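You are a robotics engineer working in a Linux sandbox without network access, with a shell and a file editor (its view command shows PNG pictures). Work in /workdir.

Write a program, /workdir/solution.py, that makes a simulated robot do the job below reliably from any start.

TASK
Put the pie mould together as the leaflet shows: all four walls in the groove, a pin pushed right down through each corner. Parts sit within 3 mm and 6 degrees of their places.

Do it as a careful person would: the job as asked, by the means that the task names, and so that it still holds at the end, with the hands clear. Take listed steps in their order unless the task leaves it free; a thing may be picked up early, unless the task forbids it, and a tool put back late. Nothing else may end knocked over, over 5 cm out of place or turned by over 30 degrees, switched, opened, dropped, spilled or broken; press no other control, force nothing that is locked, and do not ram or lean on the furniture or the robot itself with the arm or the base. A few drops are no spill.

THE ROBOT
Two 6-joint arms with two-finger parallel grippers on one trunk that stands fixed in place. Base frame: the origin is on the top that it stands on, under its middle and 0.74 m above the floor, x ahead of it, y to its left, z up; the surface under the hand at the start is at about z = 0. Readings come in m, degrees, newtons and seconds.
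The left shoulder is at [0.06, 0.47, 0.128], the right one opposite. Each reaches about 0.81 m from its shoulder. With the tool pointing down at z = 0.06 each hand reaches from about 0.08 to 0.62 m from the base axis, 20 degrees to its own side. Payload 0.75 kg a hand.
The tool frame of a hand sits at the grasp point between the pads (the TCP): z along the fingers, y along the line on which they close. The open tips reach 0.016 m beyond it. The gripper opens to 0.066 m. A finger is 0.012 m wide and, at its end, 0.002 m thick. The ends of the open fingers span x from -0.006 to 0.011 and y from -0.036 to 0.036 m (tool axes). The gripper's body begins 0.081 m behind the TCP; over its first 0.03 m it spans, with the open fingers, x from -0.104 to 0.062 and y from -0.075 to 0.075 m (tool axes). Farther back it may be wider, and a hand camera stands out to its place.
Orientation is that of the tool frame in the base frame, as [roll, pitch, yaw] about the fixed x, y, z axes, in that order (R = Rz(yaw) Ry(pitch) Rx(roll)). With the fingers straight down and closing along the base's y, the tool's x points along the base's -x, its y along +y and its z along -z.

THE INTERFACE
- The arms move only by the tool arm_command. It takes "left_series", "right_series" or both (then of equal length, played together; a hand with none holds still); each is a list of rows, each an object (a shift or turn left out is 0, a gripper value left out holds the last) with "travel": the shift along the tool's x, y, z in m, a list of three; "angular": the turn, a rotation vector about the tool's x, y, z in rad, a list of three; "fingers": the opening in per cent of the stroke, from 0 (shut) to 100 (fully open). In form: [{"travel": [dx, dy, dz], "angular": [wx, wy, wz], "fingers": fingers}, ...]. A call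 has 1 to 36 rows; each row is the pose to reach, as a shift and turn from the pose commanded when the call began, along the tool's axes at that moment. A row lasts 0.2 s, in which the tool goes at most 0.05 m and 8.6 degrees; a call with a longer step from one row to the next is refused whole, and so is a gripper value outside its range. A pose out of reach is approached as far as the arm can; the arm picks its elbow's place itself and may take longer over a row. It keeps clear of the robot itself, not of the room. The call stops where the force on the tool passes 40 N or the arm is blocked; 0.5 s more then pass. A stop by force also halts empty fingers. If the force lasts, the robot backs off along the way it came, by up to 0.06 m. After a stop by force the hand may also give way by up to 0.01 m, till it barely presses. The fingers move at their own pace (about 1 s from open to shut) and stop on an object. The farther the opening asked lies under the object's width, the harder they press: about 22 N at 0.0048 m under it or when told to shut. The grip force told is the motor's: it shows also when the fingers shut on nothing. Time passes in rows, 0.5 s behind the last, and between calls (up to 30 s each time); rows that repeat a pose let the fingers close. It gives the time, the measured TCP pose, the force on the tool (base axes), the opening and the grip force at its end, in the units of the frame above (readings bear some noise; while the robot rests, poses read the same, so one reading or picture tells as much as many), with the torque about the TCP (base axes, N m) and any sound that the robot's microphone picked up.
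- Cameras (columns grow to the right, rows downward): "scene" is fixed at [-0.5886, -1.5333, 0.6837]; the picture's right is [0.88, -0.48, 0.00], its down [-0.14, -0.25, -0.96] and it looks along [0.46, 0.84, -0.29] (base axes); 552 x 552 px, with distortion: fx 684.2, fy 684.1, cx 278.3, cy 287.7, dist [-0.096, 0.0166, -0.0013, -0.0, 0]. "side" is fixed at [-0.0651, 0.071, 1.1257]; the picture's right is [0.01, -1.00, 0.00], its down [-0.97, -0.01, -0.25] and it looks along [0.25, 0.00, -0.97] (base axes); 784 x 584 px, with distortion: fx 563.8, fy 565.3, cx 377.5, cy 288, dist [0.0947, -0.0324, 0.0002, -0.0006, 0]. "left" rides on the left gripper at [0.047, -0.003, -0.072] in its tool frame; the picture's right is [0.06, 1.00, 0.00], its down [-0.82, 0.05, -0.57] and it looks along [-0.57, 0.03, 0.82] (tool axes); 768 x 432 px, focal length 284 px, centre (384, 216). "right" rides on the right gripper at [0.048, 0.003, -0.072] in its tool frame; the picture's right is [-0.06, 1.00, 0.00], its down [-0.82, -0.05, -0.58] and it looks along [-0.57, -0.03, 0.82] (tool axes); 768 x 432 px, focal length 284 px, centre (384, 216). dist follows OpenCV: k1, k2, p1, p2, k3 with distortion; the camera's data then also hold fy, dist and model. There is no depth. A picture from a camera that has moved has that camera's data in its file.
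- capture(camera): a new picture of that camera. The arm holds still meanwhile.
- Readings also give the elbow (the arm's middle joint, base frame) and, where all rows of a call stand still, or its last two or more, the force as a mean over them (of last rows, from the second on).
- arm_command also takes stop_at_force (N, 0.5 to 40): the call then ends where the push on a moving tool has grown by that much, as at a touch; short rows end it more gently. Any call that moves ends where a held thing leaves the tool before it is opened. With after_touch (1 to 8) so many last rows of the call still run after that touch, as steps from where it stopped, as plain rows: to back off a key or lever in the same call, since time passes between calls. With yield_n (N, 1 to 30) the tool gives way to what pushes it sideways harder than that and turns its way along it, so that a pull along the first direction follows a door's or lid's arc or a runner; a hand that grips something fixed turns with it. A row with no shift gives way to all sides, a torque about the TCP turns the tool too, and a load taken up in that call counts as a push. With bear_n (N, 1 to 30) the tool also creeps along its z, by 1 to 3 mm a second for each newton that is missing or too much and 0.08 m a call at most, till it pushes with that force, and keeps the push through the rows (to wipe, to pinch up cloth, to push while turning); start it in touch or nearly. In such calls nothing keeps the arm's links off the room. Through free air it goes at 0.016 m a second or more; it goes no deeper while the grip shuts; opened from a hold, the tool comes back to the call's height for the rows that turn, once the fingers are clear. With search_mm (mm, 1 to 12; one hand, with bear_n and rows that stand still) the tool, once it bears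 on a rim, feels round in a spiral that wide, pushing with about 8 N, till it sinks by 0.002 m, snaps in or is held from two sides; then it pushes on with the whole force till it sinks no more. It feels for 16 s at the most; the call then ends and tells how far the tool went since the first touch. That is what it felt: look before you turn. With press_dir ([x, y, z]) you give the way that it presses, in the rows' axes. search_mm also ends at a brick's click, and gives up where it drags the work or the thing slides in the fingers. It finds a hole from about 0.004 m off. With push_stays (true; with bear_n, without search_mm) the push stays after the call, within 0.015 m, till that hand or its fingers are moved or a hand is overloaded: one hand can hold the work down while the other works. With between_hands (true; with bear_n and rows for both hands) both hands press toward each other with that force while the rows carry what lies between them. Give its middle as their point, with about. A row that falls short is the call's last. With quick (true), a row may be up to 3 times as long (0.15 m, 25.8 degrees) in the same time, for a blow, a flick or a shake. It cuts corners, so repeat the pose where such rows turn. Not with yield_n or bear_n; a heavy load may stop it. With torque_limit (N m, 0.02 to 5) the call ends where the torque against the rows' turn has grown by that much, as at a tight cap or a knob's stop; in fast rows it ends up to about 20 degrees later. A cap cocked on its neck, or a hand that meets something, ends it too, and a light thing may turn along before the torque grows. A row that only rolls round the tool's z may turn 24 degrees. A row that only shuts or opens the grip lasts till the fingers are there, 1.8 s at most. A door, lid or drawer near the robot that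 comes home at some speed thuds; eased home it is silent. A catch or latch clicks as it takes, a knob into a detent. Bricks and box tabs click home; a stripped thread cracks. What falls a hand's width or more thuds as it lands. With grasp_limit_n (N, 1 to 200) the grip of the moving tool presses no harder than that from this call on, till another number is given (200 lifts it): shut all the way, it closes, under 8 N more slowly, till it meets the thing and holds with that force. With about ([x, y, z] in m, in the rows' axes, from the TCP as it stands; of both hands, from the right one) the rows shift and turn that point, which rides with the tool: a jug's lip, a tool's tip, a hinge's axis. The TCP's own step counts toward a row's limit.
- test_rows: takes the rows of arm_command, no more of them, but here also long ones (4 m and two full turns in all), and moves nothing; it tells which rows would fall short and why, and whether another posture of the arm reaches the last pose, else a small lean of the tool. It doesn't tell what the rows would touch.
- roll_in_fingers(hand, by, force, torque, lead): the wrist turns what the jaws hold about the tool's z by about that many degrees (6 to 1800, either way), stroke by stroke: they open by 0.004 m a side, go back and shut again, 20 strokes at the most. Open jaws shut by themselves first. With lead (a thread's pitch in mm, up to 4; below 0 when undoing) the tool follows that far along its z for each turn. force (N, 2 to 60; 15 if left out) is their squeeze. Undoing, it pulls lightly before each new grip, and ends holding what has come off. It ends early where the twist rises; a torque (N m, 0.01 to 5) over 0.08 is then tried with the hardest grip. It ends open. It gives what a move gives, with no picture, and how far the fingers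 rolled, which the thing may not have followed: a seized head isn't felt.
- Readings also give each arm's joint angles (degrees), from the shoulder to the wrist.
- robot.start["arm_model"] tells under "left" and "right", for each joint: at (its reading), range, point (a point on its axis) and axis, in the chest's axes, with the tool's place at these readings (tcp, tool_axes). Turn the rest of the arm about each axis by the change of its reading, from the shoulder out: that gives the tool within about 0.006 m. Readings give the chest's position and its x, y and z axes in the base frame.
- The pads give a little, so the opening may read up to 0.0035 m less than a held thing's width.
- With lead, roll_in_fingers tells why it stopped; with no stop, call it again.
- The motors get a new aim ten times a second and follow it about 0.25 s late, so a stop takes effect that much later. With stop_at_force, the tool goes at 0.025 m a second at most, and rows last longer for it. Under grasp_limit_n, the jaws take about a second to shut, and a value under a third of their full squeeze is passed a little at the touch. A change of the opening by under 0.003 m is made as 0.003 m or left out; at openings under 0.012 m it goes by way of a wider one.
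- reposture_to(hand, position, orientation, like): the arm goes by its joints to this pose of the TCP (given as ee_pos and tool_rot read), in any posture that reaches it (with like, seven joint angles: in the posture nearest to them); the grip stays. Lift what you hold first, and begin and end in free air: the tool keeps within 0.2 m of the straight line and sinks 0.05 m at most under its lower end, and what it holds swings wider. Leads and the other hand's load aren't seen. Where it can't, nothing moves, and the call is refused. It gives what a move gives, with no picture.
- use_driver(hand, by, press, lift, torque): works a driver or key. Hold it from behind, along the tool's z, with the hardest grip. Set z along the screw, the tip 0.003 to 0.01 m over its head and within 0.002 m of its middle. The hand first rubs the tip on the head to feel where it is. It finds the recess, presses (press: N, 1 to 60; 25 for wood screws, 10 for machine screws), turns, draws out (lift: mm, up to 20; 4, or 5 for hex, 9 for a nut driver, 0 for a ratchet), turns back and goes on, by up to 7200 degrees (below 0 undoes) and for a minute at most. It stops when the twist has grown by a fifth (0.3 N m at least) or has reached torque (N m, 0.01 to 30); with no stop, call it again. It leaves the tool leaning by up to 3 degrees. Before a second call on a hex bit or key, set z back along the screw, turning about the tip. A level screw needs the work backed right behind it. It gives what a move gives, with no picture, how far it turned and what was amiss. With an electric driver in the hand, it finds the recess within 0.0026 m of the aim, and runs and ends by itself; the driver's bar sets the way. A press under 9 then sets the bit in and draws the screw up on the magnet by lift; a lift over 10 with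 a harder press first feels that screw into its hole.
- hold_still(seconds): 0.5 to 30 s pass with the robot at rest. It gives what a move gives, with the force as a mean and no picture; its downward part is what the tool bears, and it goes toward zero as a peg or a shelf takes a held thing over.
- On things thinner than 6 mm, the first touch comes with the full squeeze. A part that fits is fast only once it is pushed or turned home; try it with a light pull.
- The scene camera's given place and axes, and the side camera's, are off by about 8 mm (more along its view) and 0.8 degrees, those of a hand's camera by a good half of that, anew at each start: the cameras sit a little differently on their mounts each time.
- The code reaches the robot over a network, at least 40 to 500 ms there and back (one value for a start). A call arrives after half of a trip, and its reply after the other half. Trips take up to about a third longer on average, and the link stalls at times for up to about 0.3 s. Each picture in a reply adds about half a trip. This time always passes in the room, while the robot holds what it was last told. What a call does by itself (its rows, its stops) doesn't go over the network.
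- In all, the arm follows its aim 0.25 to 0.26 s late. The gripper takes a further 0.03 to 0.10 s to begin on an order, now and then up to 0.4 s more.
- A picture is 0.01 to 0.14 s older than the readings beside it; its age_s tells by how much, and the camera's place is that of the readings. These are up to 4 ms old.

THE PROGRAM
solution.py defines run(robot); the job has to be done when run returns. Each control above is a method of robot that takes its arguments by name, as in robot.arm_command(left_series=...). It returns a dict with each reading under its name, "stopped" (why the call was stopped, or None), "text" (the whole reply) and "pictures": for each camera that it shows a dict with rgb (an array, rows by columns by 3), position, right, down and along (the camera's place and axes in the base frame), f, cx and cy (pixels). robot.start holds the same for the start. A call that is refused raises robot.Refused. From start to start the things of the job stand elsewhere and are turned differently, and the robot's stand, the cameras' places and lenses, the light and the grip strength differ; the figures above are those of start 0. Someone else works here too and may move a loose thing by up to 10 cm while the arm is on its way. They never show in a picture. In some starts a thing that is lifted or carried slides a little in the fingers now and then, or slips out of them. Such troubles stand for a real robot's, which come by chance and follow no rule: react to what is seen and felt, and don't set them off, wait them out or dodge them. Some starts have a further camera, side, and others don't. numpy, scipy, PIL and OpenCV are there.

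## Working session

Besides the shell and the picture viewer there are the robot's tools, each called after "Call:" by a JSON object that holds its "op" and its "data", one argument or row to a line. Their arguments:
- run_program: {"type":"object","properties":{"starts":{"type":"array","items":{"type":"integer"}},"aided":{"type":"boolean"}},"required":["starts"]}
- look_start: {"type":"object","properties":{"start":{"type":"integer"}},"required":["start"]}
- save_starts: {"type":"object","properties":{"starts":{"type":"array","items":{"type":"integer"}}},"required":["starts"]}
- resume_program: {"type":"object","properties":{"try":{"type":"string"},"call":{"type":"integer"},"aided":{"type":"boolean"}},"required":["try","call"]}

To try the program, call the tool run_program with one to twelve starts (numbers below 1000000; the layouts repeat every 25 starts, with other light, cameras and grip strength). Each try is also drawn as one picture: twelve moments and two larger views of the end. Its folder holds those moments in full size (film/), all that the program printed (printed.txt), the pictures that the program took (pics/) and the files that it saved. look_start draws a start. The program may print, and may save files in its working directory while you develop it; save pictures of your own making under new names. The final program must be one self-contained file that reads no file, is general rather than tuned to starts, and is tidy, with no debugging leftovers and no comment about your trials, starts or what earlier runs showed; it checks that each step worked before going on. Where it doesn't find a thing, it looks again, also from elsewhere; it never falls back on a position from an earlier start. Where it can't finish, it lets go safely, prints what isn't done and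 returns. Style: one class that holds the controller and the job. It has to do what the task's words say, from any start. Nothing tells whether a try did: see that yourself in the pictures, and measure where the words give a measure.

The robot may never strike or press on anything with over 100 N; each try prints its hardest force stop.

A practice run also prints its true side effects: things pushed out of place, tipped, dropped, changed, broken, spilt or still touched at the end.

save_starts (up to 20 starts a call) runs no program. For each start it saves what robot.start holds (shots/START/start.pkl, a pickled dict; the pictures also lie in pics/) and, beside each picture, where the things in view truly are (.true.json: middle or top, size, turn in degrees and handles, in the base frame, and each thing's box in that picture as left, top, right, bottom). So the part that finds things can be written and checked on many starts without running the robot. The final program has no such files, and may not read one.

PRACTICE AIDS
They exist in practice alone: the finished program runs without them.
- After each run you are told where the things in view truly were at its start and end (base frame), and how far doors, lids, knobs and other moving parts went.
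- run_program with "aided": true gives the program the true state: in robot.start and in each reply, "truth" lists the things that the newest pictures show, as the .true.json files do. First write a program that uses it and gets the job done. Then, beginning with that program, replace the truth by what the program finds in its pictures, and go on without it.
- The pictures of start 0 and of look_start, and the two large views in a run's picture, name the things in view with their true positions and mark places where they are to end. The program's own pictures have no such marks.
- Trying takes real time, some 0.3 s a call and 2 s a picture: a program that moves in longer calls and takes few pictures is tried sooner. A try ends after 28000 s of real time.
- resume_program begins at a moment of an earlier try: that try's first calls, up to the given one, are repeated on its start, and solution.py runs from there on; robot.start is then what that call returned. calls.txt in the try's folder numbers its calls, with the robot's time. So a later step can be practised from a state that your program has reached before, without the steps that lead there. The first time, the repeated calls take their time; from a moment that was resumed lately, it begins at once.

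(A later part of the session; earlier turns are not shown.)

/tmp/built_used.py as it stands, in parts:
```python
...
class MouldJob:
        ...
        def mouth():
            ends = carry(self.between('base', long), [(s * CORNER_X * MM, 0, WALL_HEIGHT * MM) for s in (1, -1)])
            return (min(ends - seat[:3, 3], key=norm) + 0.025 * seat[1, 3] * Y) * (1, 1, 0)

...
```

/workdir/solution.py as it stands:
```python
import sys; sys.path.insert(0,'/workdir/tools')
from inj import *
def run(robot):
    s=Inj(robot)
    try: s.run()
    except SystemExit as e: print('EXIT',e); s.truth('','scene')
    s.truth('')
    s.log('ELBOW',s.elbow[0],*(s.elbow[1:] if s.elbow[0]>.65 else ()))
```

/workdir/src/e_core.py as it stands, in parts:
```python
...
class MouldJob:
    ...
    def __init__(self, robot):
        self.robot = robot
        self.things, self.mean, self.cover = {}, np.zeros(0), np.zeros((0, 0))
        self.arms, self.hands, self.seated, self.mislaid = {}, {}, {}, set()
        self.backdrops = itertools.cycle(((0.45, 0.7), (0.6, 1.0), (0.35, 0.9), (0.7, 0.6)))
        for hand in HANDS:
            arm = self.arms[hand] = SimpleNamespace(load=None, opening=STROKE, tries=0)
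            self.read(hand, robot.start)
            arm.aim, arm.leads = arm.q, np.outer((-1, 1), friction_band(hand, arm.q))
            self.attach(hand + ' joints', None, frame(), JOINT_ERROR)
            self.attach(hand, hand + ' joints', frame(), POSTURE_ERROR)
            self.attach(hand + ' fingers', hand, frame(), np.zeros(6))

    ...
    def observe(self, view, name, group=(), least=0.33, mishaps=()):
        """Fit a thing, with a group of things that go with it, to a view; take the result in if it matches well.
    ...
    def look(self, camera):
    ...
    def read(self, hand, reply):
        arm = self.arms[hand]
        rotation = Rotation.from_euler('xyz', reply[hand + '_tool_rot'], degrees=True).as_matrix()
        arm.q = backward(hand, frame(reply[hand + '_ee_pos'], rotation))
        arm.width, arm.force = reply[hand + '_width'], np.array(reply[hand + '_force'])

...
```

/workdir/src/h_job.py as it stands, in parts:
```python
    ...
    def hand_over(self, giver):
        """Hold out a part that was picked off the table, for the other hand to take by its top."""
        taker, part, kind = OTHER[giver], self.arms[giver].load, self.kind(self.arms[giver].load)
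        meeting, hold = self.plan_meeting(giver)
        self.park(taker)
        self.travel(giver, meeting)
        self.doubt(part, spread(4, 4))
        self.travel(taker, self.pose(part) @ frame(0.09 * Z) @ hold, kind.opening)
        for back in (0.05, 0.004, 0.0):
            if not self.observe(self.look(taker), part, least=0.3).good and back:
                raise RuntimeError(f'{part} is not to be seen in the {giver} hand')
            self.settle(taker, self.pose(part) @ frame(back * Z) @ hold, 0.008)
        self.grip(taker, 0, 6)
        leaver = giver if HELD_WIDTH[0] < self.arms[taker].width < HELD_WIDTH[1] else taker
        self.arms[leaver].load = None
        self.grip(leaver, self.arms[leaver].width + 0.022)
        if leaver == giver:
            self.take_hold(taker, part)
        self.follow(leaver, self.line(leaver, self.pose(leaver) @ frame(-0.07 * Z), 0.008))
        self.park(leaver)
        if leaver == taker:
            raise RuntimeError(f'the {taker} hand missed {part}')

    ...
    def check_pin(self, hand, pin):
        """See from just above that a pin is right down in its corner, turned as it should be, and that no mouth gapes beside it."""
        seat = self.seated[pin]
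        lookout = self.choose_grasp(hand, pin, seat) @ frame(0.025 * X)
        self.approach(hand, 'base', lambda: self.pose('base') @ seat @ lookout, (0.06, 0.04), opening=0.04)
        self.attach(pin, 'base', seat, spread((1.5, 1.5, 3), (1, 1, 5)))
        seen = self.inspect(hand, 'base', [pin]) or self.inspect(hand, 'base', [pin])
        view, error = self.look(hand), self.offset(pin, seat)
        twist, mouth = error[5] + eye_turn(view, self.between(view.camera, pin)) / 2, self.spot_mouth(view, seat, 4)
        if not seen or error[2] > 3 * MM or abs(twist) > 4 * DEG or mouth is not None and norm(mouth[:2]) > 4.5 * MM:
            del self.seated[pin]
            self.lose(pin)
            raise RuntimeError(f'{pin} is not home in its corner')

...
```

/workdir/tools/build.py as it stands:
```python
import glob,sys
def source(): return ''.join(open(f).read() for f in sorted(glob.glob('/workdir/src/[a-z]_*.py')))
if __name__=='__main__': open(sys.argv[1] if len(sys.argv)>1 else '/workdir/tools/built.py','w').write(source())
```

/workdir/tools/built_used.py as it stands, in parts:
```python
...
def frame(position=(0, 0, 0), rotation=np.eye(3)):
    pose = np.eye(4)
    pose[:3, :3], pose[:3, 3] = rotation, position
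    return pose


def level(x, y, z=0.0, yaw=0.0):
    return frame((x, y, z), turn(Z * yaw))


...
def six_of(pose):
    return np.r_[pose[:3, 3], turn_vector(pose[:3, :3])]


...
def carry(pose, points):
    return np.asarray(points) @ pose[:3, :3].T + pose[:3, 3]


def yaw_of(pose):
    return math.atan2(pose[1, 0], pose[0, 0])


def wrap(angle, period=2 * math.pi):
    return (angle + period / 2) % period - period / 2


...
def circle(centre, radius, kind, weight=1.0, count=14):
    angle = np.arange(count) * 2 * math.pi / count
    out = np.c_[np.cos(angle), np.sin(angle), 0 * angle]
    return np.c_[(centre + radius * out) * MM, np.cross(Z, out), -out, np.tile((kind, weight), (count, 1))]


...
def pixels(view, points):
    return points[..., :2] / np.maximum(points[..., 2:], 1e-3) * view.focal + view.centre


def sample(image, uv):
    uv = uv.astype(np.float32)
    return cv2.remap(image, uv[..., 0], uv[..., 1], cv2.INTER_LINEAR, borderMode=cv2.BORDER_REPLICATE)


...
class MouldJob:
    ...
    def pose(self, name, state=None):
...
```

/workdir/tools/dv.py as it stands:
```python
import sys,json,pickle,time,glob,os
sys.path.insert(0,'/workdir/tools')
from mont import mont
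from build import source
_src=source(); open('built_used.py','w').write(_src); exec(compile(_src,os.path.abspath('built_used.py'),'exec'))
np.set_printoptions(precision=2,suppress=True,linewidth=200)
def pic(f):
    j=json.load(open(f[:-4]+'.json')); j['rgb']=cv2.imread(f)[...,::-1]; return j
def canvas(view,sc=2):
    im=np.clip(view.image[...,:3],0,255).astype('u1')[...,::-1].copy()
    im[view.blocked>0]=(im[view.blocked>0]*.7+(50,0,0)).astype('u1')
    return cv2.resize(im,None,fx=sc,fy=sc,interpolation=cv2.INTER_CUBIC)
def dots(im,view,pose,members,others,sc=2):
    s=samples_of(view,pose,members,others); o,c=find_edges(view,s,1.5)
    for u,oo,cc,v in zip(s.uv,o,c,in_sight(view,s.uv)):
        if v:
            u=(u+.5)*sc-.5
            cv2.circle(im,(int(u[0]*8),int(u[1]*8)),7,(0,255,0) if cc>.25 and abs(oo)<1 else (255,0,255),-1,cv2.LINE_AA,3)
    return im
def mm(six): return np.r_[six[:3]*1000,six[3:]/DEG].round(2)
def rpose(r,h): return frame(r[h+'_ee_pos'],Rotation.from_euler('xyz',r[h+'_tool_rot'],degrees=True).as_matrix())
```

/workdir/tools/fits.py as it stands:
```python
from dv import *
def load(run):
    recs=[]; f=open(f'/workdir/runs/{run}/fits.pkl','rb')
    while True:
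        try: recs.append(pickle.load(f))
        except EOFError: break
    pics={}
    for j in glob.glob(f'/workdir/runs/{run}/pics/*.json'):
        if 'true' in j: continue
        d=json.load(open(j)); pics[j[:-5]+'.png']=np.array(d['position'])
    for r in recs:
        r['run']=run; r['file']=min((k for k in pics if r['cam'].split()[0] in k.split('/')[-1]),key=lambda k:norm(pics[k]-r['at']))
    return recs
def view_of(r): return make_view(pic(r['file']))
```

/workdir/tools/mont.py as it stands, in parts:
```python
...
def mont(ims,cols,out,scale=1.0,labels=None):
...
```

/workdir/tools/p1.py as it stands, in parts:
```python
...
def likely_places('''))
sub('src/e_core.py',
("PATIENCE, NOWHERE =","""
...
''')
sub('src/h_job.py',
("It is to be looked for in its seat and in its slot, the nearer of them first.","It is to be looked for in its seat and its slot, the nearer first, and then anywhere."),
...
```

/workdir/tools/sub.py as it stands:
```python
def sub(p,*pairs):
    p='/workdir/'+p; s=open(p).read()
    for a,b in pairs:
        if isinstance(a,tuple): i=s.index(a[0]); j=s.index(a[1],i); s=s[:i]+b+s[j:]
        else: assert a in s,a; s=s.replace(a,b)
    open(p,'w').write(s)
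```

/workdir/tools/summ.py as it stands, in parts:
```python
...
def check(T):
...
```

View /workdir/view/a.png

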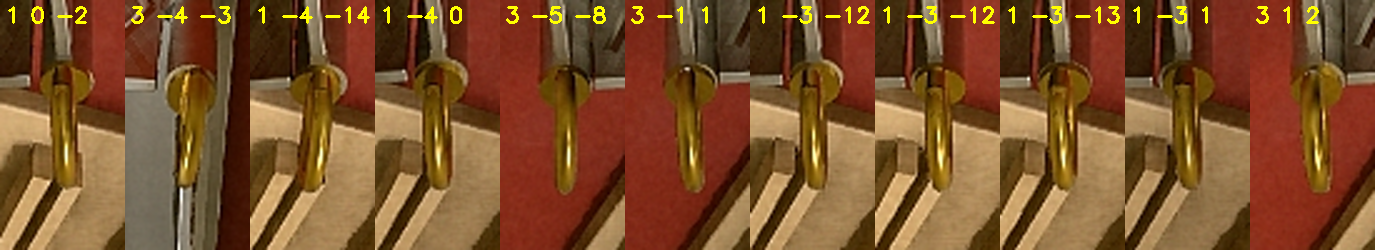

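```bash
cd /workdir/tools && cat > t_yaw6.py <<'E'
from fits import *
C=pickle.load(open('/workdir/view/yaw.pkl','rb'))
R=[r for r in load('055_start170') if r['step']=='check_pin' and r['name']=='pin 1']
for r,t in zip(R,(0,0,-1,-1,-2,-3,-4)): r['true']=t; r['base']=[q for m,q in r['others'] if m=='base'][0]; C.append(r)
around,turns=circle(0*Z,1,ANY,count=48)[:,:3],np.radians(np.arange(-16,17))
core=np.r_[PIN_EYE*MM*Z+(EYE_RADIUS-2)*around[:,[0,2,1]],(PIN_SHAFT+1.5)*MM*Z+3*around[::4]]
def planes(c): return (c[...,1]-c[...,2],c[...,3])
def hat(p,k): return cv2.morphologyEx(p.astype('f4'),cv2.MORPH_TOPHAT,np.ones((1,k),'u1'))
V={'old':lambda c:np.clip(np.maximum(*(p-np.median(p) for p in planes(c))),10,60),
 'hat':lambda c:np.clip(np.maximum(*(hat(p,45) for p in planes(c))),10,60),
 'hatlog':lambda c:np.clip(hat(c[...,3],45),10,60),
 'log':lambda c:np.clip(c[...,3]-np.median(c[...,3]),15,60),
 'ratio':lambda c:np.clip((c[...,1]-c[...,2])/(c[...,1]+c[...,2]+10),.3,.65),
 'ratio2':lambda c:np.clip((c[...,1]-c[...,2])/(c[...,1]+c[...,2]+10)-np.median((c[...,1]-c[...,2])/(c[...,1]+c[...,2]+10)),.12,.4),
 'p70':lambda c:np.clip(np.maximum(*(p-np.percentile(p,70) for p in planes(c))),10,60),
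 'mix':lambda c:np.clip(np.maximum(planes(c)[0]-np.percentile(planes(c)[0],75),c[...,3]-np.median(c[...,3])-5),10,55)}
out=[]
for r in C:
    v=view_of(r); pose=r['result']; e=wrap(yaw_of(inv(r['base'])@pose),math.pi)/DEG
    grid=pixels(v,carry(pose,core)).mean(0)+np.dstack(np.meshgrid(np.arange(-20,20,.5),np.arange(-40,40,.5))); c=sample(v.image,grid); M=[]
    for a in turns:
        p=carry(pose@level(0,0,0,a),core); g=norm(grid[6:-6,6:-6,None]-pixels(v,p),axis=3)-2*MM*v.focal[0]/p[:,2]; M.append(np.clip(.25-g.min(2)/2,0,1).astype('f4'))
    out.append([r['true'],e]+[turns[np.argmax([cv2.matchTemplate(f(c).astype('f4'),m,cv2.TM_CCOEFF_NORMED).max() for m in M])]/DEG for f in V.values()])
A=np.array(out); big=np.abs(A[:,0])>=6
for i,k in enumerate(V):
    t=A[:,1]+A[:,2+i]/2; print(k,(t-A[:,0]).std().round(2),'false',((np.abs(t)>4)&(np.abs(A[:,0])<4)).sum(),'true',t[big],'170:',t[-7:].round(1))
E
python t_yaw6.py
```

```text
old 1.52 false 4 true [-4.83  5.52] 170: [-0.8 -8.7 -1.9 -7.1 -7.1 -8.4 -1.3]
hat 1.52 false 4 true [-5.33  5.52] 170: [-0.8 -8.2 -1.9 -7.1 -6.6 -7.9 -1.3]
hatlog 1.8 false 5 true [0.67 5.52] 170: [-0.8 -8.2 -1.9 -7.1 -7.1 -8.4 -1.3]
log 1.73 false 5 true [-0.33  4.52] 170: [-0.8 -8.2 -1.9 -7.1 -7.1 -8.4 -1.3]
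ratio 2.05 false 8 true [0.17 5.02] 170: [-0.3 -8.7 -1.9 -7.6 -8.6 -9.9 -9.8]
ratio2 1.93 false 5 true [-0.83  4.52] 170: [-1.3 -8.7 -1.9 -7.6 -8.1 -9.9 -9.8]
p70 1.41 false 1 true [-3.83  5.52] 170: [-1.3 -7.7 -2.4 -2.1 -2.1 -1.9 -1.8]
mix 1.51 false 4 true [-4.83  5.02] 170: [-0.8 -8.2 -1.9 -7.1 -6.6 -8.4 -1.3]
```

```bash
cd /workdir && python - <<'E'
import sys; sys.path.insert(0,'/workdir/tools')
from sub import sub
sub('src/h_job.py',
("""        for back in (0.05, 0.004, 0.0):
            if not self.observe(self.look(taker), part, least=0.3).good and back:
""","""        for back in (0.05, 0.004, 0.0):
            if not self.observe(self.look(taker), part, least=0.3).good and back > 0.01:
"""),
("""        if not seen or error[2] > 3 * MM or abs(twist) > 4 * DEG or mouth is not None and norm(mouth[:2]) > 4.5 * MM:
""","""        turned = abs(twist) > (4 + 2.5 * self.redone.count(pin)) * DEG
        if not seen or error[2] > 3 * MM or turned or mouth is not None and norm(mouth[:2]) > 4.5 * MM:
            self.redone.append(pin)
"""),
('''and that no mouth gapes beside it."""''','''and that no mouth gapes beside it.

        Reflections can feign a turn, so a pin that has been put in anew is given more leeway."""'''))
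sub('src/e_core.py',("self.seated, self.mislaid = {}, {}, {}, set()","self.seated, self.mislaid, self.redone = {}, {}, {}, set(), []"))
E
cat > tools/rsum.py <<'E'
import sys,glob,re
from summ import check
for d in sorted(glob.glob(f'/workdir/runs/{sys.argv[1]}*'),key=lambda d:int(d.split('start')[1])):
    L=open(d+'/log.txt').read().split('\n'); T=[l for l in L if l.startswith('truth')][-1]; T=eval(T[T.index('['):]) if '[' in T else []
    out=''; step=''
    for l in L:
        if l.startswith('FALLEN'): out+='\n   '+re.sub(r"[\[\]\(\)',]",'',l[7:])+':'
        if l.startswith('>>'):
            step=l.split()[1]
            if step in('slide_base','straighten','put_back','lay_down') and out: out+=' '+step[:5]
        if 'SPOT' in l: out+=' '+l.split()[1]+('+' if 'True' in l else '-')
        m=re.match(r'  o(\d+) \w lying .* m ([\d.]+) n',l)
        if m: out+=f' {m[2][1:]}'+('x' if 'BAD' in l else '')
        if l.startswith('DONE'): out+=' '+l.split()[1].upper()[:4]
        if l.startswith('HALT') or l.startswith('LEANT'): out+=' '+l[:4]
        if l.startswith('!!') and 'slipped' not in l and not(step=='fetch' and 'to be seen' in l): out+=f' [{l[11:70]}]'
    print(d.split('start')[1],check(T),*[l[6:] for l in L if l.startswith('ELBOW')],out[:1100])
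E
```

```text
(no output)
```

Call:
{"op": "run_program", "data": {
  "starts": [171,172,173,174,175,176],
  "aided": true
}}

```text
start 171: the program ran to its end; ended at 1058 s after 423 calls; force stops 0; side effects: pm side on the floor; picture: runs/056_start171/film.png
truly, at the start (base frame, m): mould base middle [0.206, 0.099, 0.007], turned -3.0 degrees; short mould wall middle [0.059, 0.254, 0.052], turned 89.0 degrees; long mould wall middle [0.212, -0.24, 0.052], turned 92.0 degrees; short mould wall middle [-0.001, 0.256, 0.052], turned 89.0 degrees; long mould wall middle [0.152, -0.242, 0.052], turned 92.0 degrees; corner pin middle [0.317, 0.209, 0.058], turned 117.0 degrees; corner pin middle [0.299, 0.251, 0.058], turned 117.0 degrees; corner pin middle [0.278, 0.291, 0.058], turned 117.0 degrees; corner pin middle [0.256, 0.333, 0.058], turned 117.0 degrees; pin block middle [0.286, 0.271, 0.018], turned 117.0 degrees; wide rack middle [0.182, -0.241, 0.015], turned 92.0 degrees; narrow rack middle [0.029, 0.255, 0.015], turned 89.0 degrees
truly, at the end (base frame, m): mould base middle [0.184, 0.074, 0.007], turned 36.0 degrees; short mould wall middle [0.107, 0.017, 0.044], turned -54.0 degrees; long mould wall middle [0.539, -0.47, -0.735], turned -152.0 degrees; short mould wall middle [0.262, 0.129, 0.044], turned 126.0 degrees; long mould wall middle [0.158, 0.108, 0.044], turned 36.0 degrees; corner pin middle [0.317, 0.209, 0.058], turned 117.0 degrees; corner pin middle [0.299, 0.251, 0.058], turned 117.0 degrees; corner pin middle [0.278, 0.291, 0.058], turned 117.0 degrees; corner pin middle [0.256, 0.333, 0.058], turned 117.0 degrees; pin block middle [0.286, 0.271, 0.018], turned 117.0 degrees; wide rack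 middle [0.173, -0.246, 0.015], turned 92.0 degrees; narrow rack middle [0.03, 0.255, 0.015], turned 89.0 degrees
Setback: short wall 2 has slipped out of the fingers.
Setback: short wall 2 is not to be seen in the base.
Setback: short wall 2 is not to be seen in the narrow rack.
Setback: long wall 2 has slipped out of the fingers.
Setback: long wall 2 is not to be seen in the wide rack.
Setback: long wall 2 is not to be seen in the base.
Setback: long wall 2 is not to be seen in the right hand.
Setback: long wall 2 is not to be seen in the right hand.
Setback: long wall 2 is not to be seen in the right hand.
Setback: long wall 2 is not to be seen in the right hand.
Setback: long wall 2 is not to be seen in the right hand.
Setback: long wall 2 is not to be seen in the right hand.
Setback: long wall 2 is not to be seen in the right hand.
Setback: long wall 2 is not to be seen in the right hand.
Setback: long wall 2 is not to be seen in the right hand.
Setback: long wall 2 is not to be seen in the right hand.
Setback: long wall 2 is not to be seen in the right hand.
Setback: long wall 2 is not to be seen in the right hand.
Setback: long wall 2 is not to be seen in the right hand.
Setback: long wall 2 is not to be seen in the right hand.
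Setback: long wall 2 is not to be seen in the right hand.
Setback: long wall 2 is not to be seen in the right hand.
Setback: long wall 2 cannot be put back as it is held.
Not put in: long wall, pin, pin, pin, pin.

start 172: the program ran to its end; ended at 1216 s after 430 calls; force stops 2, the hardest at 47 N; side effects: none; picture: runs/056_start172/film.png
truly, at the start (base frame, m): mould base middle [0.19, 0.116, 0.007], turned -4.0 degrees; short mould wall middle [0.189, -0.179, 0.052], turned -98.0 degrees; long mould wall middle [0.186, 0.377, 0.052], turned -109.0 degrees; short mould wall middle [0.249, -0.188, 0.052], turned -98.0 degrees; long mould wall middle [0.243, 0.357, 0.052], turned -109.0 degrees; corner pin middle [0.1, -0.13, 0.058], turned -118.0 degrees; corner pin middle [0.077, -0.169, 0.058], turned -118.0 degrees; corner pin middle [0.055, -0.208, 0.058], turned -118.0 degrees; corner pin middle [0.033, -0.25, 0.058], turned -118.0 degrees; wide rack middle [0.214, 0.367, 0.015], turned -109.0 degrees; narrow rack middle [0.219, -0.184, 0.015], turned -98.0 degrees; leaflet middle [0.437, 0.018, 0.133], turned -83.0 degrees
truly, at the end (base frame, m): mould base middle [0.185, -0.036, 0.007], turned -23.0 degrees; short mould wall middle [0.148, -0.126, 0.031], turned -103.0 degrees; long mould wall middle [0.186, 0.377, 0.052], turned -109.0 degrees; short mould wall middle [0.1, 0.0, 0.044], turned -113.0 degrees; long mould wall middle [0.243, 0.357, 0.052], turned -109.0 degrees; corner pin middle [0.1, -0.13, 0.058], turned -118.0 degrees; corner pin middle [0.076, -0.168, 0.058], turned -118.0 degrees; corner pin middle [0.055, -0.208, 0.058], turned -118.0 degrees; corner pin middle [0.033, -0.25, 0.058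], turned -118.0 degrees; wide rack middle [0.214, 0.367, 0.015], turned -109.0 degrees; narrow rack middle [0.216, -0.178, 0.015], turned -100.0 degrees
Setback: short wall 1 has slipped out of the fingers.
Setback: short wall 1 is not to be seen in the narrow rack.
Setback: short wall 1 is not to be seen in the base.
Setback: no lying short wall is to be seen.
Setback: short wall 1 is not to be seen in the narrow rack.
Setback: short wall 1 is not to be seen in the base.
Setback: no lying short wall is to be seen.
Setback: short wall 1 is not to be seen in the narrow rack.
Setback: short wall 1 is not to be seen in the base.
Setback: the right arm was stopped: stopped in row 3 (right hand): the force on the tool passed its limit at 41 N (the readings are from after the stop); the commanded pose is now the measured one.
Setback: short wall 1 is not to be seen in the narrow rack.
Setback: short wall 1 is not to be seen in the base.
Setback: no lying short wall is to be seen.
Setback: short wall 1 is not to be seen in the narrow rack.
Setback: short wall 1 is not to be seen in the base.
Setback: no lying short wall is to be seen.
Setback: short wall 1 is not to be seen in the narrow rack.
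Setback: short wall 1 is not to be seen in the base.
Setback: no lying short wall is to be seen.
Setback: short wall 1 is not to be seen in the narrow rack.
Setback: short wall 1 is not to be seen in the base.
Setback: the right arm was stopped: stopped in row 4 (right hand): the force on the tool passed its limit at 47 N (the readings are from after the stop); the commanded pose is now the measured one.
Not put in: short wall, long wall, long wall, pin, pin, pin, pin.

start 173: the program ran to its end; ended at 950 s after 339 calls; force stops 0; side effects: none; picture: runs/056_start173/film.png
truly, at the start (base frame, m): mould base middle [0.179, 0.019, 0.007], turned 91.0 degrees; short mould wall middle [0.175, -0.151, 0.052], turned -94.0 degrees; long mould wall middle [0.155, 0.311, 0.052], turned -107.0 degrees; short mould wall middle [0.235, -0.155, 0.052], turned -94.0 degrees; long mould wall middle [0.213, 0.294, 0.052], turned -107.0 degrees; corner pin middle [0.091, -0.154, 0.058], turned -112.0 degrees; corner pin middle [0.072, -0.195, 0.058], turned -112.0 degrees; corner pin middle [0.055, -0.237, 0.058], turned -112.0 degrees; corner pin middle [0.037, -0.281, 0.058], turned -112.0 degrees; leaflet middle [0.451, 0.011, 0.133], turned -71.0 degrees; narrow rack middle [0.205, -0.153, 0.015], turned -94.0 degrees; wide rack middle [0.184, 0.303, 0.015], turned -107.0 degrees; pin block middle [0.064, -0.218, 0.018], turned -112.0 degrees
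truly, at the end (base frame, m): mould base middle [0.125, 0.011, 0.007], turned 111.0 degrees; short mould wall middle [0.091, 0.101, 0.044], turned -159.0 degrees; long mould wall middle [0.155, 0.311, 0.052], turned -107.0 degrees; short mould wall middle [0.109, -0.235, 0.026], turned 17.0 degrees; long mould wall middle [0.213, 0.294, 0.052], turned -107.0 degrees; corner pin middle [0.091, -0.154, 0.058], turned -112.0 degrees; corner pin middle [0.071, -0.195, 0.058], turned -112.0 degrees; corner pin middle [0.055, -0.237, 0.058], turned -112.0 degrees; corner pin middle [0.037, -0.281, 0.058], turned -112.0 degrees; wide rack middle [0.184, 0.303, 0.015], turned -107.0 degrees; pin block middle [0.064, -0.218, 0.018], turned -112.0 degrees; narrow rack middle [0.201, -0.153, 0.015], turned -94.0 degrees
Setback: short wall 2 has slipped out of the fingers.
Setback: short wall 2 is not to be seen in the narrow rack.
Setback: short wall 2 is not to be seen in the base.
Setback: what lies there is not short wall 2.
Setback: short wall 2 is not to be seen in the narrow rack.
Setback: short wall 2 is not to be seen in the base.
Setback: what lies there is not short wall 2.
Setback: short wall 2 is not to be seen in the narrow rack.
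Setback: short wall 2 is not to be seen in the base.
Setback: what lies there is not short wall 2.
Setback: short wall 2 is not to be seen in the narrow rack.
Setback: short wall 2 is not to be seen in the base.
Setback: what lies there is not short wall 2.
Setback: short wall 2 is not to be seen in the narrow rack.
Setback: short wall 2 is not to be seen in the base.
Setback: what lies there is not short wall 2.
Setback: short wall 2 is not to be seen in the narrow rack.
Setback: short wall 2 is not to be seen in the base.
Setback: the fingers missed short wall 2.
Setback: short wall 2 is not to be seen in the narrow rack.
Setback: short wall 2 is not to be seen in the base.
Setback: what lies there is not short wall 2.
Not put in: short wall, long wall, long wall, pin, pin, pin, pin.

start 174: the program ran to its end; ended at 1394 s after 493 calls; force stops 2, the hardest at 45 N; side effects: none; picture: runs/056_start174/film.png
truly, at the start (base frame, m): mould base middle [0.214, 0.006, 0.007], turned -103.0 degrees; short mould wall middle [0.156, -0.266, 0.052], turned -97.0 degrees; long mould wall middle [-0.004, 0.203, 0.052], turned -73.0 degrees; short mould wall middle [0.216, -0.273, 0.052], turned -97.0 degrees; long mould wall middle [0.053, 0.221, 0.052], turned -73.0 degrees; corner pin middle [0.015, -0.113, 0.058], turned -67.0 degrees; corner pin middle [0.03, -0.156, 0.058], turned -67.0 degrees; corner pin middle [0.048, -0.197, 0.058], turned -67.0 degrees; corner pin middle [0.066, -0.241, 0.058], turned -67.0 degrees; leaflet middle [0.404, -0.013, 0.133], turned -91.0 degrees; narrow rack middle [0.186, -0.27, 0.015], turned -97.0 degrees; pin block middle [0.041, -0.177, 0.018], turned -67.0 degrees; wide rack middle [0.025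, 0.212, 0.015], turned -73.0 degrees
truly, at the end (base frame, m): mould base middle [0.164, -0.061, 0.007], turned -92.0 degrees; short mould wall middle [0.168, 0.034, 0.044], turned -2.0 degrees; long mould wall middle [0.122, -0.059, 0.044], turned -92.0 degrees; short mould wall middle [0.161, -0.157, 0.044], turned 178.0 degrees; long mould wall middle [0.094, 0.036, 0.04], turned -82.0 degrees; corner pin middle [0.015, -0.113, 0.058], turned -67.0 degrees; corner pin middle [0.03, -0.156, 0.058], turned -67.0 degrees; corner pin middle [0.048, -0.197, 0.058], turned -67.0 degrees; corner pin middle [0.066, -0.241, 0.058], turned -67.0 degrees; narrow rack middle [0.184, -0.27, 0.015], turned -98.0 degrees
Setback: short wall 1 has slipped out of the fingers.
Setback: short wall 1 is not to be seen in the base.
Setback: short wall 1 is not to be seen in the narrow rack.
Setback: long wall 2 has slipped out of the fingers.
Setback: long wall 2 is not to be seen in the wide rack.
Setback: long wall 2 is not to be seen in the base.
Setback: no lying long wall is to be seen.
Setback: long wall 2 is not to be seen in the wide rack.
Setback: the fingers missed long wall 2.
Setback: what lies there is not long wall 2.
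Setback: long wall 2 is not to be seen in the wide rack.
Setback: long wall 2 is not to be seen in the base.
Setback: no lying long wall is to be seen.
Setback: long wall 2 is not to be seen in the wide rack.
Setback: the fingers missed long wall 2.
Setback: the left arm was stopped: stopped in row 4 (left hand): the force on the tool passed its limit at 45 N (the readings are from after the stop); the commanded pose is now the measured one.
Setback: long wall 2 is not to be seen in the wide rack.
Setback: long wall 2 is not to be seen in the base.
Setback: no lying long wall is to be seen.
Setback: long wall 2 is not to be seen in the wide rack.
Setback: the fingers missed long wall 2.
Setback: the left arm was stopped: stopped in row 3 (left hand): the force on the tool passed its limit at 41 N (the readings are from after the stop); the commanded pose is now the measured one.
Not put in: long wall, pin, pin, pin, pin.

start 175: the program ran to its end; ended at 861 s after 362 calls; force stops 0; side effects: none; picture: runs/056_start175/film.png
truly, at the start (base frame, m): mould base middle [0.159, 0.019, 0.007], turned 88.0 degrees; short mould wall middle [0.26, -0.29, 0.052], turned -61.0 degrees; long mould wall middle [0.132, 0.275, 0.052], turned -81.0 degrees; short mould wall middle [0.312, -0.261, 0.052], turned -61.0 degrees; long mould wall middle [0.191, 0.285, 0.052], turned -81.0 degrees; corner pin middle [0.042, -0.1, 0.058], turned -95.0 degrees; corner pin middle [0.035, -0.145, 0.058], turned -95.0 degrees; corner pin middle [0.031, -0.19, 0.058], turned -95.0 degrees; corner pin middle [0.027, -0.237, 0.058], turned -95.0 degrees; wide rack middle [0.161, 0.28, 0.015], turned -81.0 degrees; narrow rack middle [0.286, -0.276, 0.015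], turned -61.0 degrees; leaflet middle [0.491, -0.119, 0.133], turned -94.0 degrees
truly, at the end (base frame, m): mould base middle [0.163, -0.062, 0.007], turned 88.0 degrees; short mould wall middle [0.167, 0.03, 0.044], turned 178.0 degrees; long mould wall middle [0.132, 0.275, 0.052], turned -81.0 degrees; short mould wall middle [0.22, -0.366, 0.011], turned 77.0 degrees; long mould wall middle [0.191, 0.285, 0.052], turned -81.0 degrees; corner pin middle [0.042, -0.1, 0.058], turned -95.0 degrees; corner pin middle [0.035, -0.145, 0.058], turned -95.0 degrees; corner pin middle [0.031, -0.19, 0.058], turned -95.0 degrees; corner pin middle [0.027, -0.237, 0.058], turned -95.0 degrees; narrow rack middle [0.283, -0.278, 0.015], turned -61.0 degrees; wide rack middle [0.161, 0.28, 0.015], turned -81.0 degrees
Setback: short wall 2 has slipped out of the fingers.
Setback: short wall 2 is not to be seen in the narrow rack.
Setback: short wall 2 is not to be seen in the base.
Setback: the fingers missed short wall 2.
Setback: short wall 2 is not to be seen in the narrow rack.
Setback: short wall 2 is not to be seen in the base.
Setback: the fingers missed short wall 2.
Setback: short wall 2 is not to be seen in the narrow rack.
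Setback: short wall 2 is not to be seen in the base.
Setback: the fingers missed short wall 2.
Setback: short wall 2 is not to be seen in the narrow rack.
Setback: short wall 2 is not to be seen in the base.
Setback: the fingers missed short wall 2.
Setback: short wall 2 is not to be seen in the narrow rack.
Setback: short wall 2 is not to be seen in the base.
Setback: short wall 2 has slipped out of the fingers.
Setback: short wall 2 is not to be seen in the narrow rack.
Setback: short wall 2 is not to be seen in the base.
Setback: the fingers missed short wall 2.
Setback: short wall 2 is not to be seen in the narrow rack.
Setback: short wall 2 is not to be seen in the base.
Setback: the fingers missed short wall 2.
Not put in: short wall, long wall, long wall, pin, pin, pin, pin.

start 176: the program ran to its end; ended at 888 s after 411 calls; force stops 0; side effects: none; picture: runs/056_start176/film.png
truly, at the start (base frame, m): mould base middle [0.175, 0.012, 0.007], turned 36.0 degrees; short mould wall middle [0.285, -0.249, 0.052], turned -93.0 degrees; long mould wall middle [0.221, 0.307, 0.052], turned -127.0 degrees; short mould wall middle [0.345, -0.252, 0.052], turned -93.0 degrees; long mould wall middle [0.27, 0.271, 0.052], turned -127.0 degrees; corner pin middle [0.1, -0.183, 0.058], turned -106.0 degrees; corner pin middle [0.085, -0.225, 0.058], turned -106.0 degrees; corner pin middle [0.072, -0.268, 0.058], turned -106.0 degrees; corner pin middle [0.058, -0.314, 0.058], turned -106.0 degrees; narrow rack middle [0.315, -0.25, 0.015], turned -93.0 degrees; leaflet middle [0.502, 0.038, 0.133], turned -95.0 degrees; wide rack middle [0.246, 0.289, 0.015], turned -127.0 degrees; pin block middle [0.079, -0.248, 0.018], turned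 -106.0 degrees
truly, at the end (base frame, m): mould base middle [0.133, -0.033, 0.007], turned 55.0 degrees; short mould wall middle [0.185, 0.041, 0.044], turned 145.0 degrees; long mould wall middle [0.162, -0.055, 0.044], turned 55.0 degrees; short mould wall middle [0.078, -0.111, 0.044], turned -35.0 degrees; long mould wall middle [0.394, 0.46, 0.005], turned -1.0 degrees; corner pin middle [0.1, -0.183, 0.058], turned -106.0 degrees; corner pin middle [0.085, -0.225, 0.058], turned -106.0 degrees; corner pin middle [0.072, -0.268, 0.058], turned -106.0 degrees; corner pin middle [0.058, -0.314, 0.058], turned -106.0 degrees; wide rack middle [0.242, 0.293, 0.015], turned -126.0 degrees; narrow rack middle [0.313, -0.254, 0.015], turned -94.0 degrees; pin block middle [0.079, -0.248, 0.018], turned -106.0 degrees
Setback: short wall 1 has slipped out of the fingers.
Setback: short wall 1 is not to be seen in the base.
Setback: short wall 1 is not to be seen in the narrow rack.
Setback: long wall 1 has slipped out of the fingers.
Setback: long wall 1 is not to be seen in the wide rack.
Setback: long wall 1 is not to be seen in the base.
Setback: long wall 2 has slipped out of the fingers.
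Setback: long wall 2 is not to be seen in the wide rack.
Setback: long wall 2 is not to be seen in the base.
Setback: long wall 2 has slipped out of the fingers.
Setback: long wall 2 is not to be seen in the wide rack.
Setback: long wall 2 is not to be seen in the base.
Setback: long wall 2 is not to be seen in the left hand.
Setback: long wall 2 is not to be seen in the left hand.
Setback: long wall 2 is not to be seen in the left hand.
Setback: long wall 2 is not to be seen in the left hand.
Setback: long wall 2 is not to be seen in the left hand.
Setback: long wall 2 is not to be seen in the left hand.
Setback: long wall 2 is not to be seen in the left hand.
Setback: long wall 2 is not to be seen in the left hand.
Setback: long wall 2 is not to be seen in the left hand.
Setback: long wall 2 is not to be seen in the left hand.
Setback: long wall 2 cannot be put back as it is held.
Not put in: long wall, pin, pin, pin, pin.
```

```bash
cd /workdir/tools; python rsum.py 056
```

```text
171 FAIL n8 ['short[-96  -1  44] yaw0 tilt6', 'long [ -33 -649 -735] yaw8 tilt85', 'short[95 -1 44] yaw0 tilt6'] 923.5/81/85 0.613 
   short 0.015 0.139 0.006 22.0 90: s+ .64 .54 .50 .44 PICK HAND strai strai
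   long  0.217 -0.086 0.019 76.0 90: s+ .80 .77 .69 .66 PICK [long wall 2 is not to be seen in the right hand #308] [long wall 2 is not to be seen in the right hand #315] [long wall 2 is not to be seen in the right hand #322] [long wall 2 is not to be seen in the right hand #329] [long wall 2 is not to be seen in the right hand #336] [long wall 2 is not to be seen in the right hand #343] [long wall 2 is not to be seen in the right hand #350] [long wall 2 is not to be seen in the right hand #357] [long wall 2 is not to be seen in the right hand #364] [long wall 2 is not to be seen in the right hand #371] [long wall 2 is not to be seen in the right hand #378] [long wall 2 is not to be seen in the right hand #385] [long wall 2 is not to be seen in the right hand #392] [long wall 2 is not to be seen in the right hand #399] [long wall 2 is not to be seen in the right hand #406] [long wall 2 is not to be seen in the right hand #413] put_b [long wall 2 cannot be put back as it is held #416] lay_d
172 FAIL n8 ['short[  1 -97  31] yaw10 tilt63', 'long [-160  381   52] yaw86 tilt0', 'long [-100  384   52] yaw86 tilt0'] 379.3/86/63 0.616 
   : s- l- r- l- r- s- l- r- l+ .47 .41x r- s- l- [no lying short wall is to be seen #100] s- l- r- l- r- s- l- r- l- r- s- l- [no lying short wall is to be seen #182] s- l- r- l- r- s- l- r+ .47 .46 .45 [the right arm was stopped: stopped in row 3 (right hand): t] s- l- r- l- r- s- l- r- l- r- s- l- [no lying short wall is to be seen #283] s- l- r- l- r- s- l- r- l- r- s- l- [no lying short wall is to be seen #331] s- l- r- l- r- s- l- r- l- r- s- l- [no lying short wall is to be seen #380] s- l- r- l- r- s- l- r+ .48 .43 .42 [the right arm was stopped: stopped in row 4 (right hand): t]
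173 FAIL n8 ['short[96 -1 44] yaw0 tilt6', 'long [ 269 -136   52] yaw38 tilt0', 'short[-224  103   26] yaw4 tilt107'] 286.9/43/107 0.61 
   short 0.109 -0.235 0.026 17.0 107: s- l- r+ .45 .31x [what lies there is not short wall 2 #116] s- l- r+ .57 .38 .27x [what lies there is not short wall 2 #145] s- l- r+ .45x l- r+ .55 .45 .28x [what lies there is not short wall 2 #183] s- l- r+ .46 .32x [what lies there is not short wall 2 #211] s- l- r+ .44x l- r+ .53 .39 .28x [what lies there is not short wall 2 #250] s- l- r+ .44x l- r+ .54 .47 .41 .29x [the fingers missed short wall 2 #296] s- l- r+ .45x l- r+ .53 .44 .29x [what lies there is not short wall 2 #334]
174 FAIL n8 ['short[-95   1  44] yaw0 tilt6', 'long [ -1 -42  44] yaw0 tilt9', 'short[96  0 44] yaw0 tilt6'] 115.5/25/9 0.618 
   short 0.168 0.044 0.017 -163.0 109: s+ .56 .58 .56 .40 .43 PICK HAND
   : s- l- r- l- r- s- l- r- l- r- s- l- [no lying long wall is to be seen #260] [the fingers missed long wall 2 #277] s+ .54 .42x l- r- l- r- s+ .51 .51 .39 .29x [what lies there is not long wall 2 #310] s- l- r- l- r- s- l- r- l- r- s- l- [no lying long wall is to be seen #356] [the fingers missed long wall 2 #374] s+ .58 .44x l- r- l- r- s+ .45 .41 [the left arm was stopped: stopped in row 4 (left hand): the] s- l- r- l- r- s- l- r- l- r- s- l- [no lying long wall is to be seen #448] [the fingers missed long wall 2 #463] s- l- r- l- r- s+ .45 .39 [the left arm was stopped: stopped in row 3 (left hand): the]
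175 FAIL n8 ['long [336  43  52] yaw11 tilt0', 'short[-302  -68   11] yaw79 tilt98', 'long [348 -16  52] yaw11 tilt0'] 348.5/79/98 0.605 
   short 0.22 -0.369 0.01 82.0 98: s- l+ .59 .63 .51 HALT .46 HALT .46 HALT [the fingers missed short wall 2 #126] s- l+ .59 .60 .46 HALT .44 HALT .44 HALT [the fingers missed short wall 2 #162] s- l+ .54 .51 .43 .35 HALT .33x HALT [the fingers missed short wall 2 #201] s- l+ .59 .61 .59 HALT .52 HALT .50 HALT [the fingers missed short wall 2 #238] s- l+ .53 .56 .47 .39 .39 s- l+ .60 .51 HALT .42 HALT .42 HALT [the fingers missed short wall 2 #319] s- l+ .61 .56 HALT .50 HALT .53 HALT [the fingers missed short wall 2 #357]
176 FAIL n8 ['short[90  0 44] yaw0 tilt3', 'short[-95   0  44] yaw0 tilt6', 'long [554  69   5] yaw56 tilt85'] 555.8/56/85 0.613 
   short 0.259 -0.171 0.01 60.0 88: s+ .56 .51 .43 .40 PICK HAND
   long  0.114 0.321 0.005 -135.0 85: s- l+ .72 .66 .62 .58 PICK HAND s- l+ .75 .67 .63 .59 s- l+ .78 .68 .64 .60 PICK [long wall 2 is not to be seen in the left hand #356] [long wall 2 is not to be seen in the left hand #361] [long wall 2 is not to be seen in the left hand #366] [long wall 2 is not to be seen in the left hand #371] [long wall 2 is not to be seen in the left hand #376] [long wall 2 is not to be seen in the left hand #381] [long wall 2 is not to be seen in the left hand #386] [long wall 2 is not to be seen in the left hand #391] [long wall 2 is not to be seen in the left hand #396] [long wall 2 is not to be seen in the left hand #401] put_b [long wall 2 cannot be put back as it is held #402] lay_d
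```

```bash
cd /workdir; grep -m2 HALT runs/056_start175/log.txt | cut -c1-520; for r in 171 176; do echo == $r; awk '/^>> pick_up long/{p=1} p' runs/056_start$r/log.txt | grep -E "grip|^>>|long wall . m|SETB|DONE|trim" | sed 's/  */ /g' | cut -c1-110 | head -$([ $r = 171 ] && echo 8 || echo 24); done; cd tools; python - <<'E'
from dv import *
ims=[];lab=[]
for r in (171,172,173,174,175,176):
    d=f'/workdir/runs/056_start{r}'
    S=sorted(glob.glob(d+'/pics/*side.png')); f=S[-1]
    ims.append(cv2.imread(f)[110:470,130:650]); lab.append(r)
mont(ims,3,'/workdir/view/a.png',.9,lab)
E
```

```text
HALT #117 None ["right hand out of reach, approached as far as the arm can: row 7 (row 7: the arm would meet the robot's body; short by 0.007 m and 0.0 degrees)"]
HALT #119 None ["right hand out of reach, approached as far as the arm can: row 1 (row 1: the arm would meet the robot's body; short by 0.009 m and 1.0 degrees)"]
== 171
>> pick_up long wall 2 #285
 trim [ 0.1 0.3 -2.3 0.5 -0. 0.2]
 grip r (0, 7) 0.0339 [-0.3 0.3 7.2]
DONE pick_up 304
>> hand_over right #304
 o77 l long wall 2 m 0.09 n 120 |x| 0.7 d [-0.5 3.7 1.5 3.7 -0. 0.3] BAD
!! SETBACK long wall 2 is not to be seen in the right hand #308
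>> hand_over right #309
== 176
>> pick_up long wall 1 #195
 trim [ 0.1 -0.1 1.1 -0.2 0.1 -0.1]
 grip l (0, 7) 0.034 [-1.3 -1.8 1.8]
DONE pick_up 212
>> hand_over left #212
 o55 r long wall 1 m 0.36 n 130 |x| 2.9 d [ 3.6 58.5 2.7 0. 2.9 -32.2] 
 o56 r long wall 1 m 0.60 n 174 |x| 5.0 d [11.7 5.1 -1.4 0.6 -2.4 -2.2] 
 o57 r long wall 1 m 0.54 n 130 |x| 1.2 d [-0.6 1.3 0.4 -0.1 0.2 0.2] 
 grip r (0, 6) 0.0024 [ 0.1 -0.7 0.4]
 grip l (0.055799999999999995,) 0.056 [ 0.2 -0.6 0.2]
 grip r (0, 6) 0.0024 [ 0.3 -0.4 -1.5]
DONE hand_over 230
>> oversee left ['short wall 1', 'short wall 2'] #230
>> seat_wall right long wall 1 #235
 o59 r long wall 1 m 0.52 n 96 |x| 1.3 d [-4.3 0.2 -1.9 0.3 2.3 0. ] 
 o60 r long wall 1 m 0.53 n 92 |x| 0.2 d [-0.3 0.1 0.3 0.1 0.2 0. ] 
 o61 r long wall 1 m 0.56 n 91 |x| 0.2 d [-0. 0.1 -0. 0.1 -0. -0. ] 
 trim [ 0.6 0.3 -1.9 -0.6 -1.5 0. ]
 o62 r long wall 1 m 0.52 n 95 |x| 0.3 d [-0.1 0.1 0.1 0.1 0.1 0. ] 
 trim [-0.2 -0.3 1.2 -0.4 -0.2 0.2]
 o63 r long wall 1 m 0.48 n 94 |x| 0.9 d [-0.2 0.2 0.3 0.3 0.8 -0.1] 
 o64 r long wall 1 m 0.49 n 97 |x| 0.6 d [ 0.1 0.1 -0.2 -0.2 0. -0.2] 
 grip r (0.006,) 0.0068 [-0.6 -3.5 0.3]
 trim [-0.1 0. 0.9 0.7 0.3 0. ]
```

View /workdir/view/a.png

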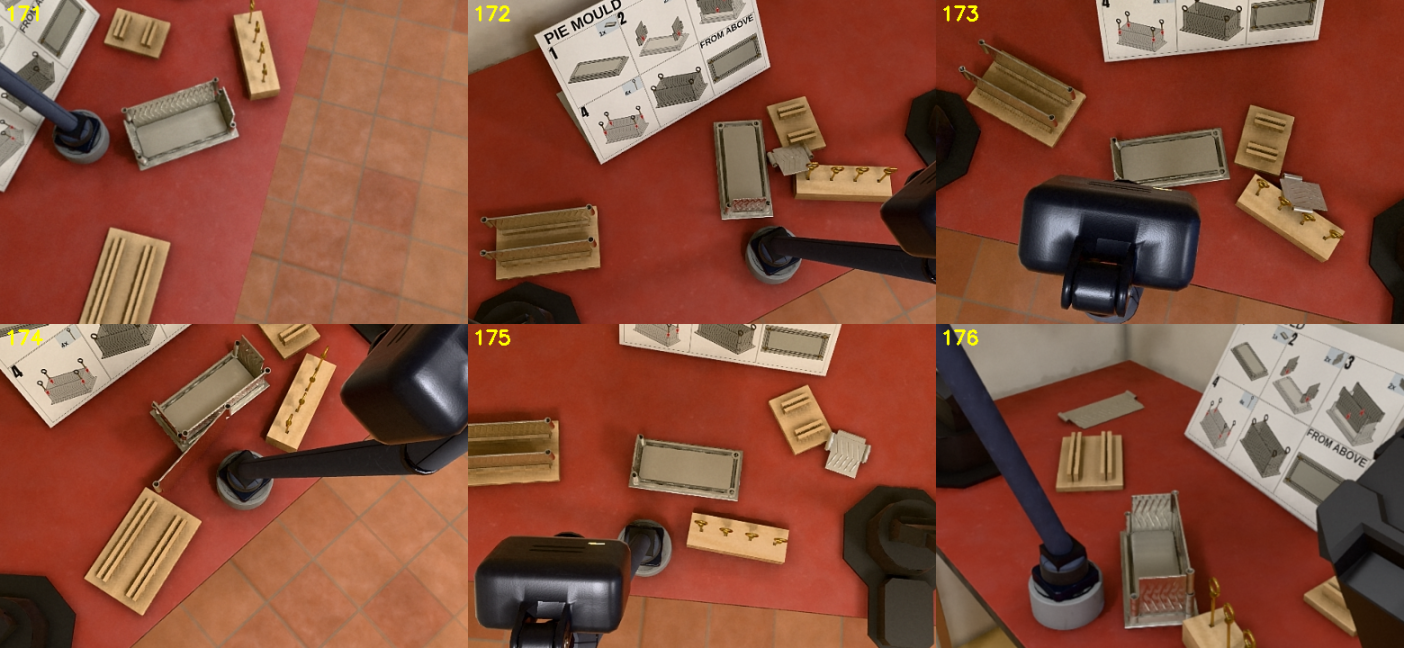

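```bash
cd /workdir; awk '/^>> pick_up/{p=1} p' runs/056_start175/log.txt | grep -v -E "o[0-9]+ . (base|wide rack|pin block|narrow rack)|truth" | sed 's/  */ /g' | cut -c1-120 | sed -n 3,22p; cd tools; python - <<'E'
from fits import *
ims=[];lab=[]
def best(run,k):
    R=[r for r in load(run) if r['name'].startswith('lying')]; return R[k]
r=best('056_start175',3); v=view_of(r); T=v.pose@inv(frame((.048,0.003,-.072)))
print('cam',v.pose[:3,3],v.pose[:3,2],'part',mm(six_of(v.pose@r['result'])))
for run,k in (('056_start175',0),('056_start173',0),('056_start173',2),('056_start172',0),('056_start172',2),('056_start174',5)):
    r=best(run,k); im=cv2.imread(f'/workdir/runs/{run}/o{r["n"]:03d}.jpg'); u=(pixels(view_of(r),r['result'][:3,3])*2).astype(int); x=np.clip(u[0]-220,0,1096); y=np.clip(u[1]-180,0,504)
    ims.append(im[y:y+360,x:x+440]); lab.append(f'{run[-3:]} {r["match"]:.2f}')
mont(ims,3,'/workdir/view/a.png',1,lab)
E
```

```text
 f r 24 err [-2.5 5. 3.9 1.2 -1. 0.4] [-0.4 0.7 -1.6] 0.034 z 0.307 e 100 
 f l 15 err [ 2.1 1. 2.4 0. -1.1 0.5] [-0.1 1.5 -2.4] 0.066 z 0.342 e 96 
 SPOT l lying short wall True [ 229. -389. -0. 8. 5. -121.]
 f l 15 err [-0.7 4.4 -2.4 -0.1 0.8 0.1] [-0.2 -0.3 0.8] 0.066 z 0.297 e 100 
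 f r 14 err [ 0.1 6. 0.2 1. 0.2 -0.1] [1. 0.3 1. ] 0.052 z 0.138 e 144 
 MISHAP lying short wall
 o29 r lying short wall m 0.59 n 152 |x| 4.2 d [ -12.3 -17.2 11.6 7.6 11.2 -155.4] 
 f r 5 err [-0.8 0.2 0.8 -0. 0.2 -0. ] [-0.5 -1.4 -0.9] 0.052 z 0.156 e 139 
 o30 r lying short wall m 0.63 n 137 |x| 1.6 d [ 1.6 0.1 -0.3 0. 0.4 -0.5] 
 f r 10 err [ 0.4 -2.3 -0.3 -0.4 -0. -0.1] [0.8 0.6 0.8] 0.052 z 0.094 e 150 
 o31 r lying short wall m 0.51 n 136 |x| 1.4 d [ 0.3 -1.1 -1. -1. 0.6 -0.3] 
HALT #117 None ["right hand out of reach, approached as far as the arm can: row 7 (row 7: the arm would meet the robot's
 f r 8 err [-0.1 1.3 7. 0.1 0.2 0.4] [ 0.4 -0.5 1.6] 0.052 z 0.062 e 154 STOP
 o32 r lying short wall m 0.46 n 130 |x| 1.0 d [-0. -0.1 0.6 -0.1 -0.4 0. ] 
HALT #119 None ["right hand out of reach, approached as far as the arm can: row 1 (row 1: the arm would meet the robot's
 f r 6 err [-5. 2.6 25.7 -0.2 0.6 0.6] [-0.1 -0.1 0.5] 0.052 z 0.061 e 154 STOP
 o33 r lying short wall m 0.46 n 130 |x| 0.5 d [-0. 0. -0.1 0. -0.1 -0. ] 
 f r 3 err [-1.6 0.3 -0.5 0.2 0.1 -0.4] [1.3 1.8 0.6] 0.052 z 0.061 e 154 
 f r 3 err [-0.7 -1.8 0.1 -0.3 -0.1 0.1] [1.4 1.1 0.5] 0.052 z 0.062 e 154 
 f r 3 err [-0.6 0.6 -0.4 0.1 0.1 0.1] [-0.1 0.4 -0.5] 0.052 z 0.061 e 154 
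cam [ 0.19 -0.45  0.13] [ 0.25  0.56 -0.79] part [ 218.19 -378.18   18.73   -6.12   -7.4    79.29]
```

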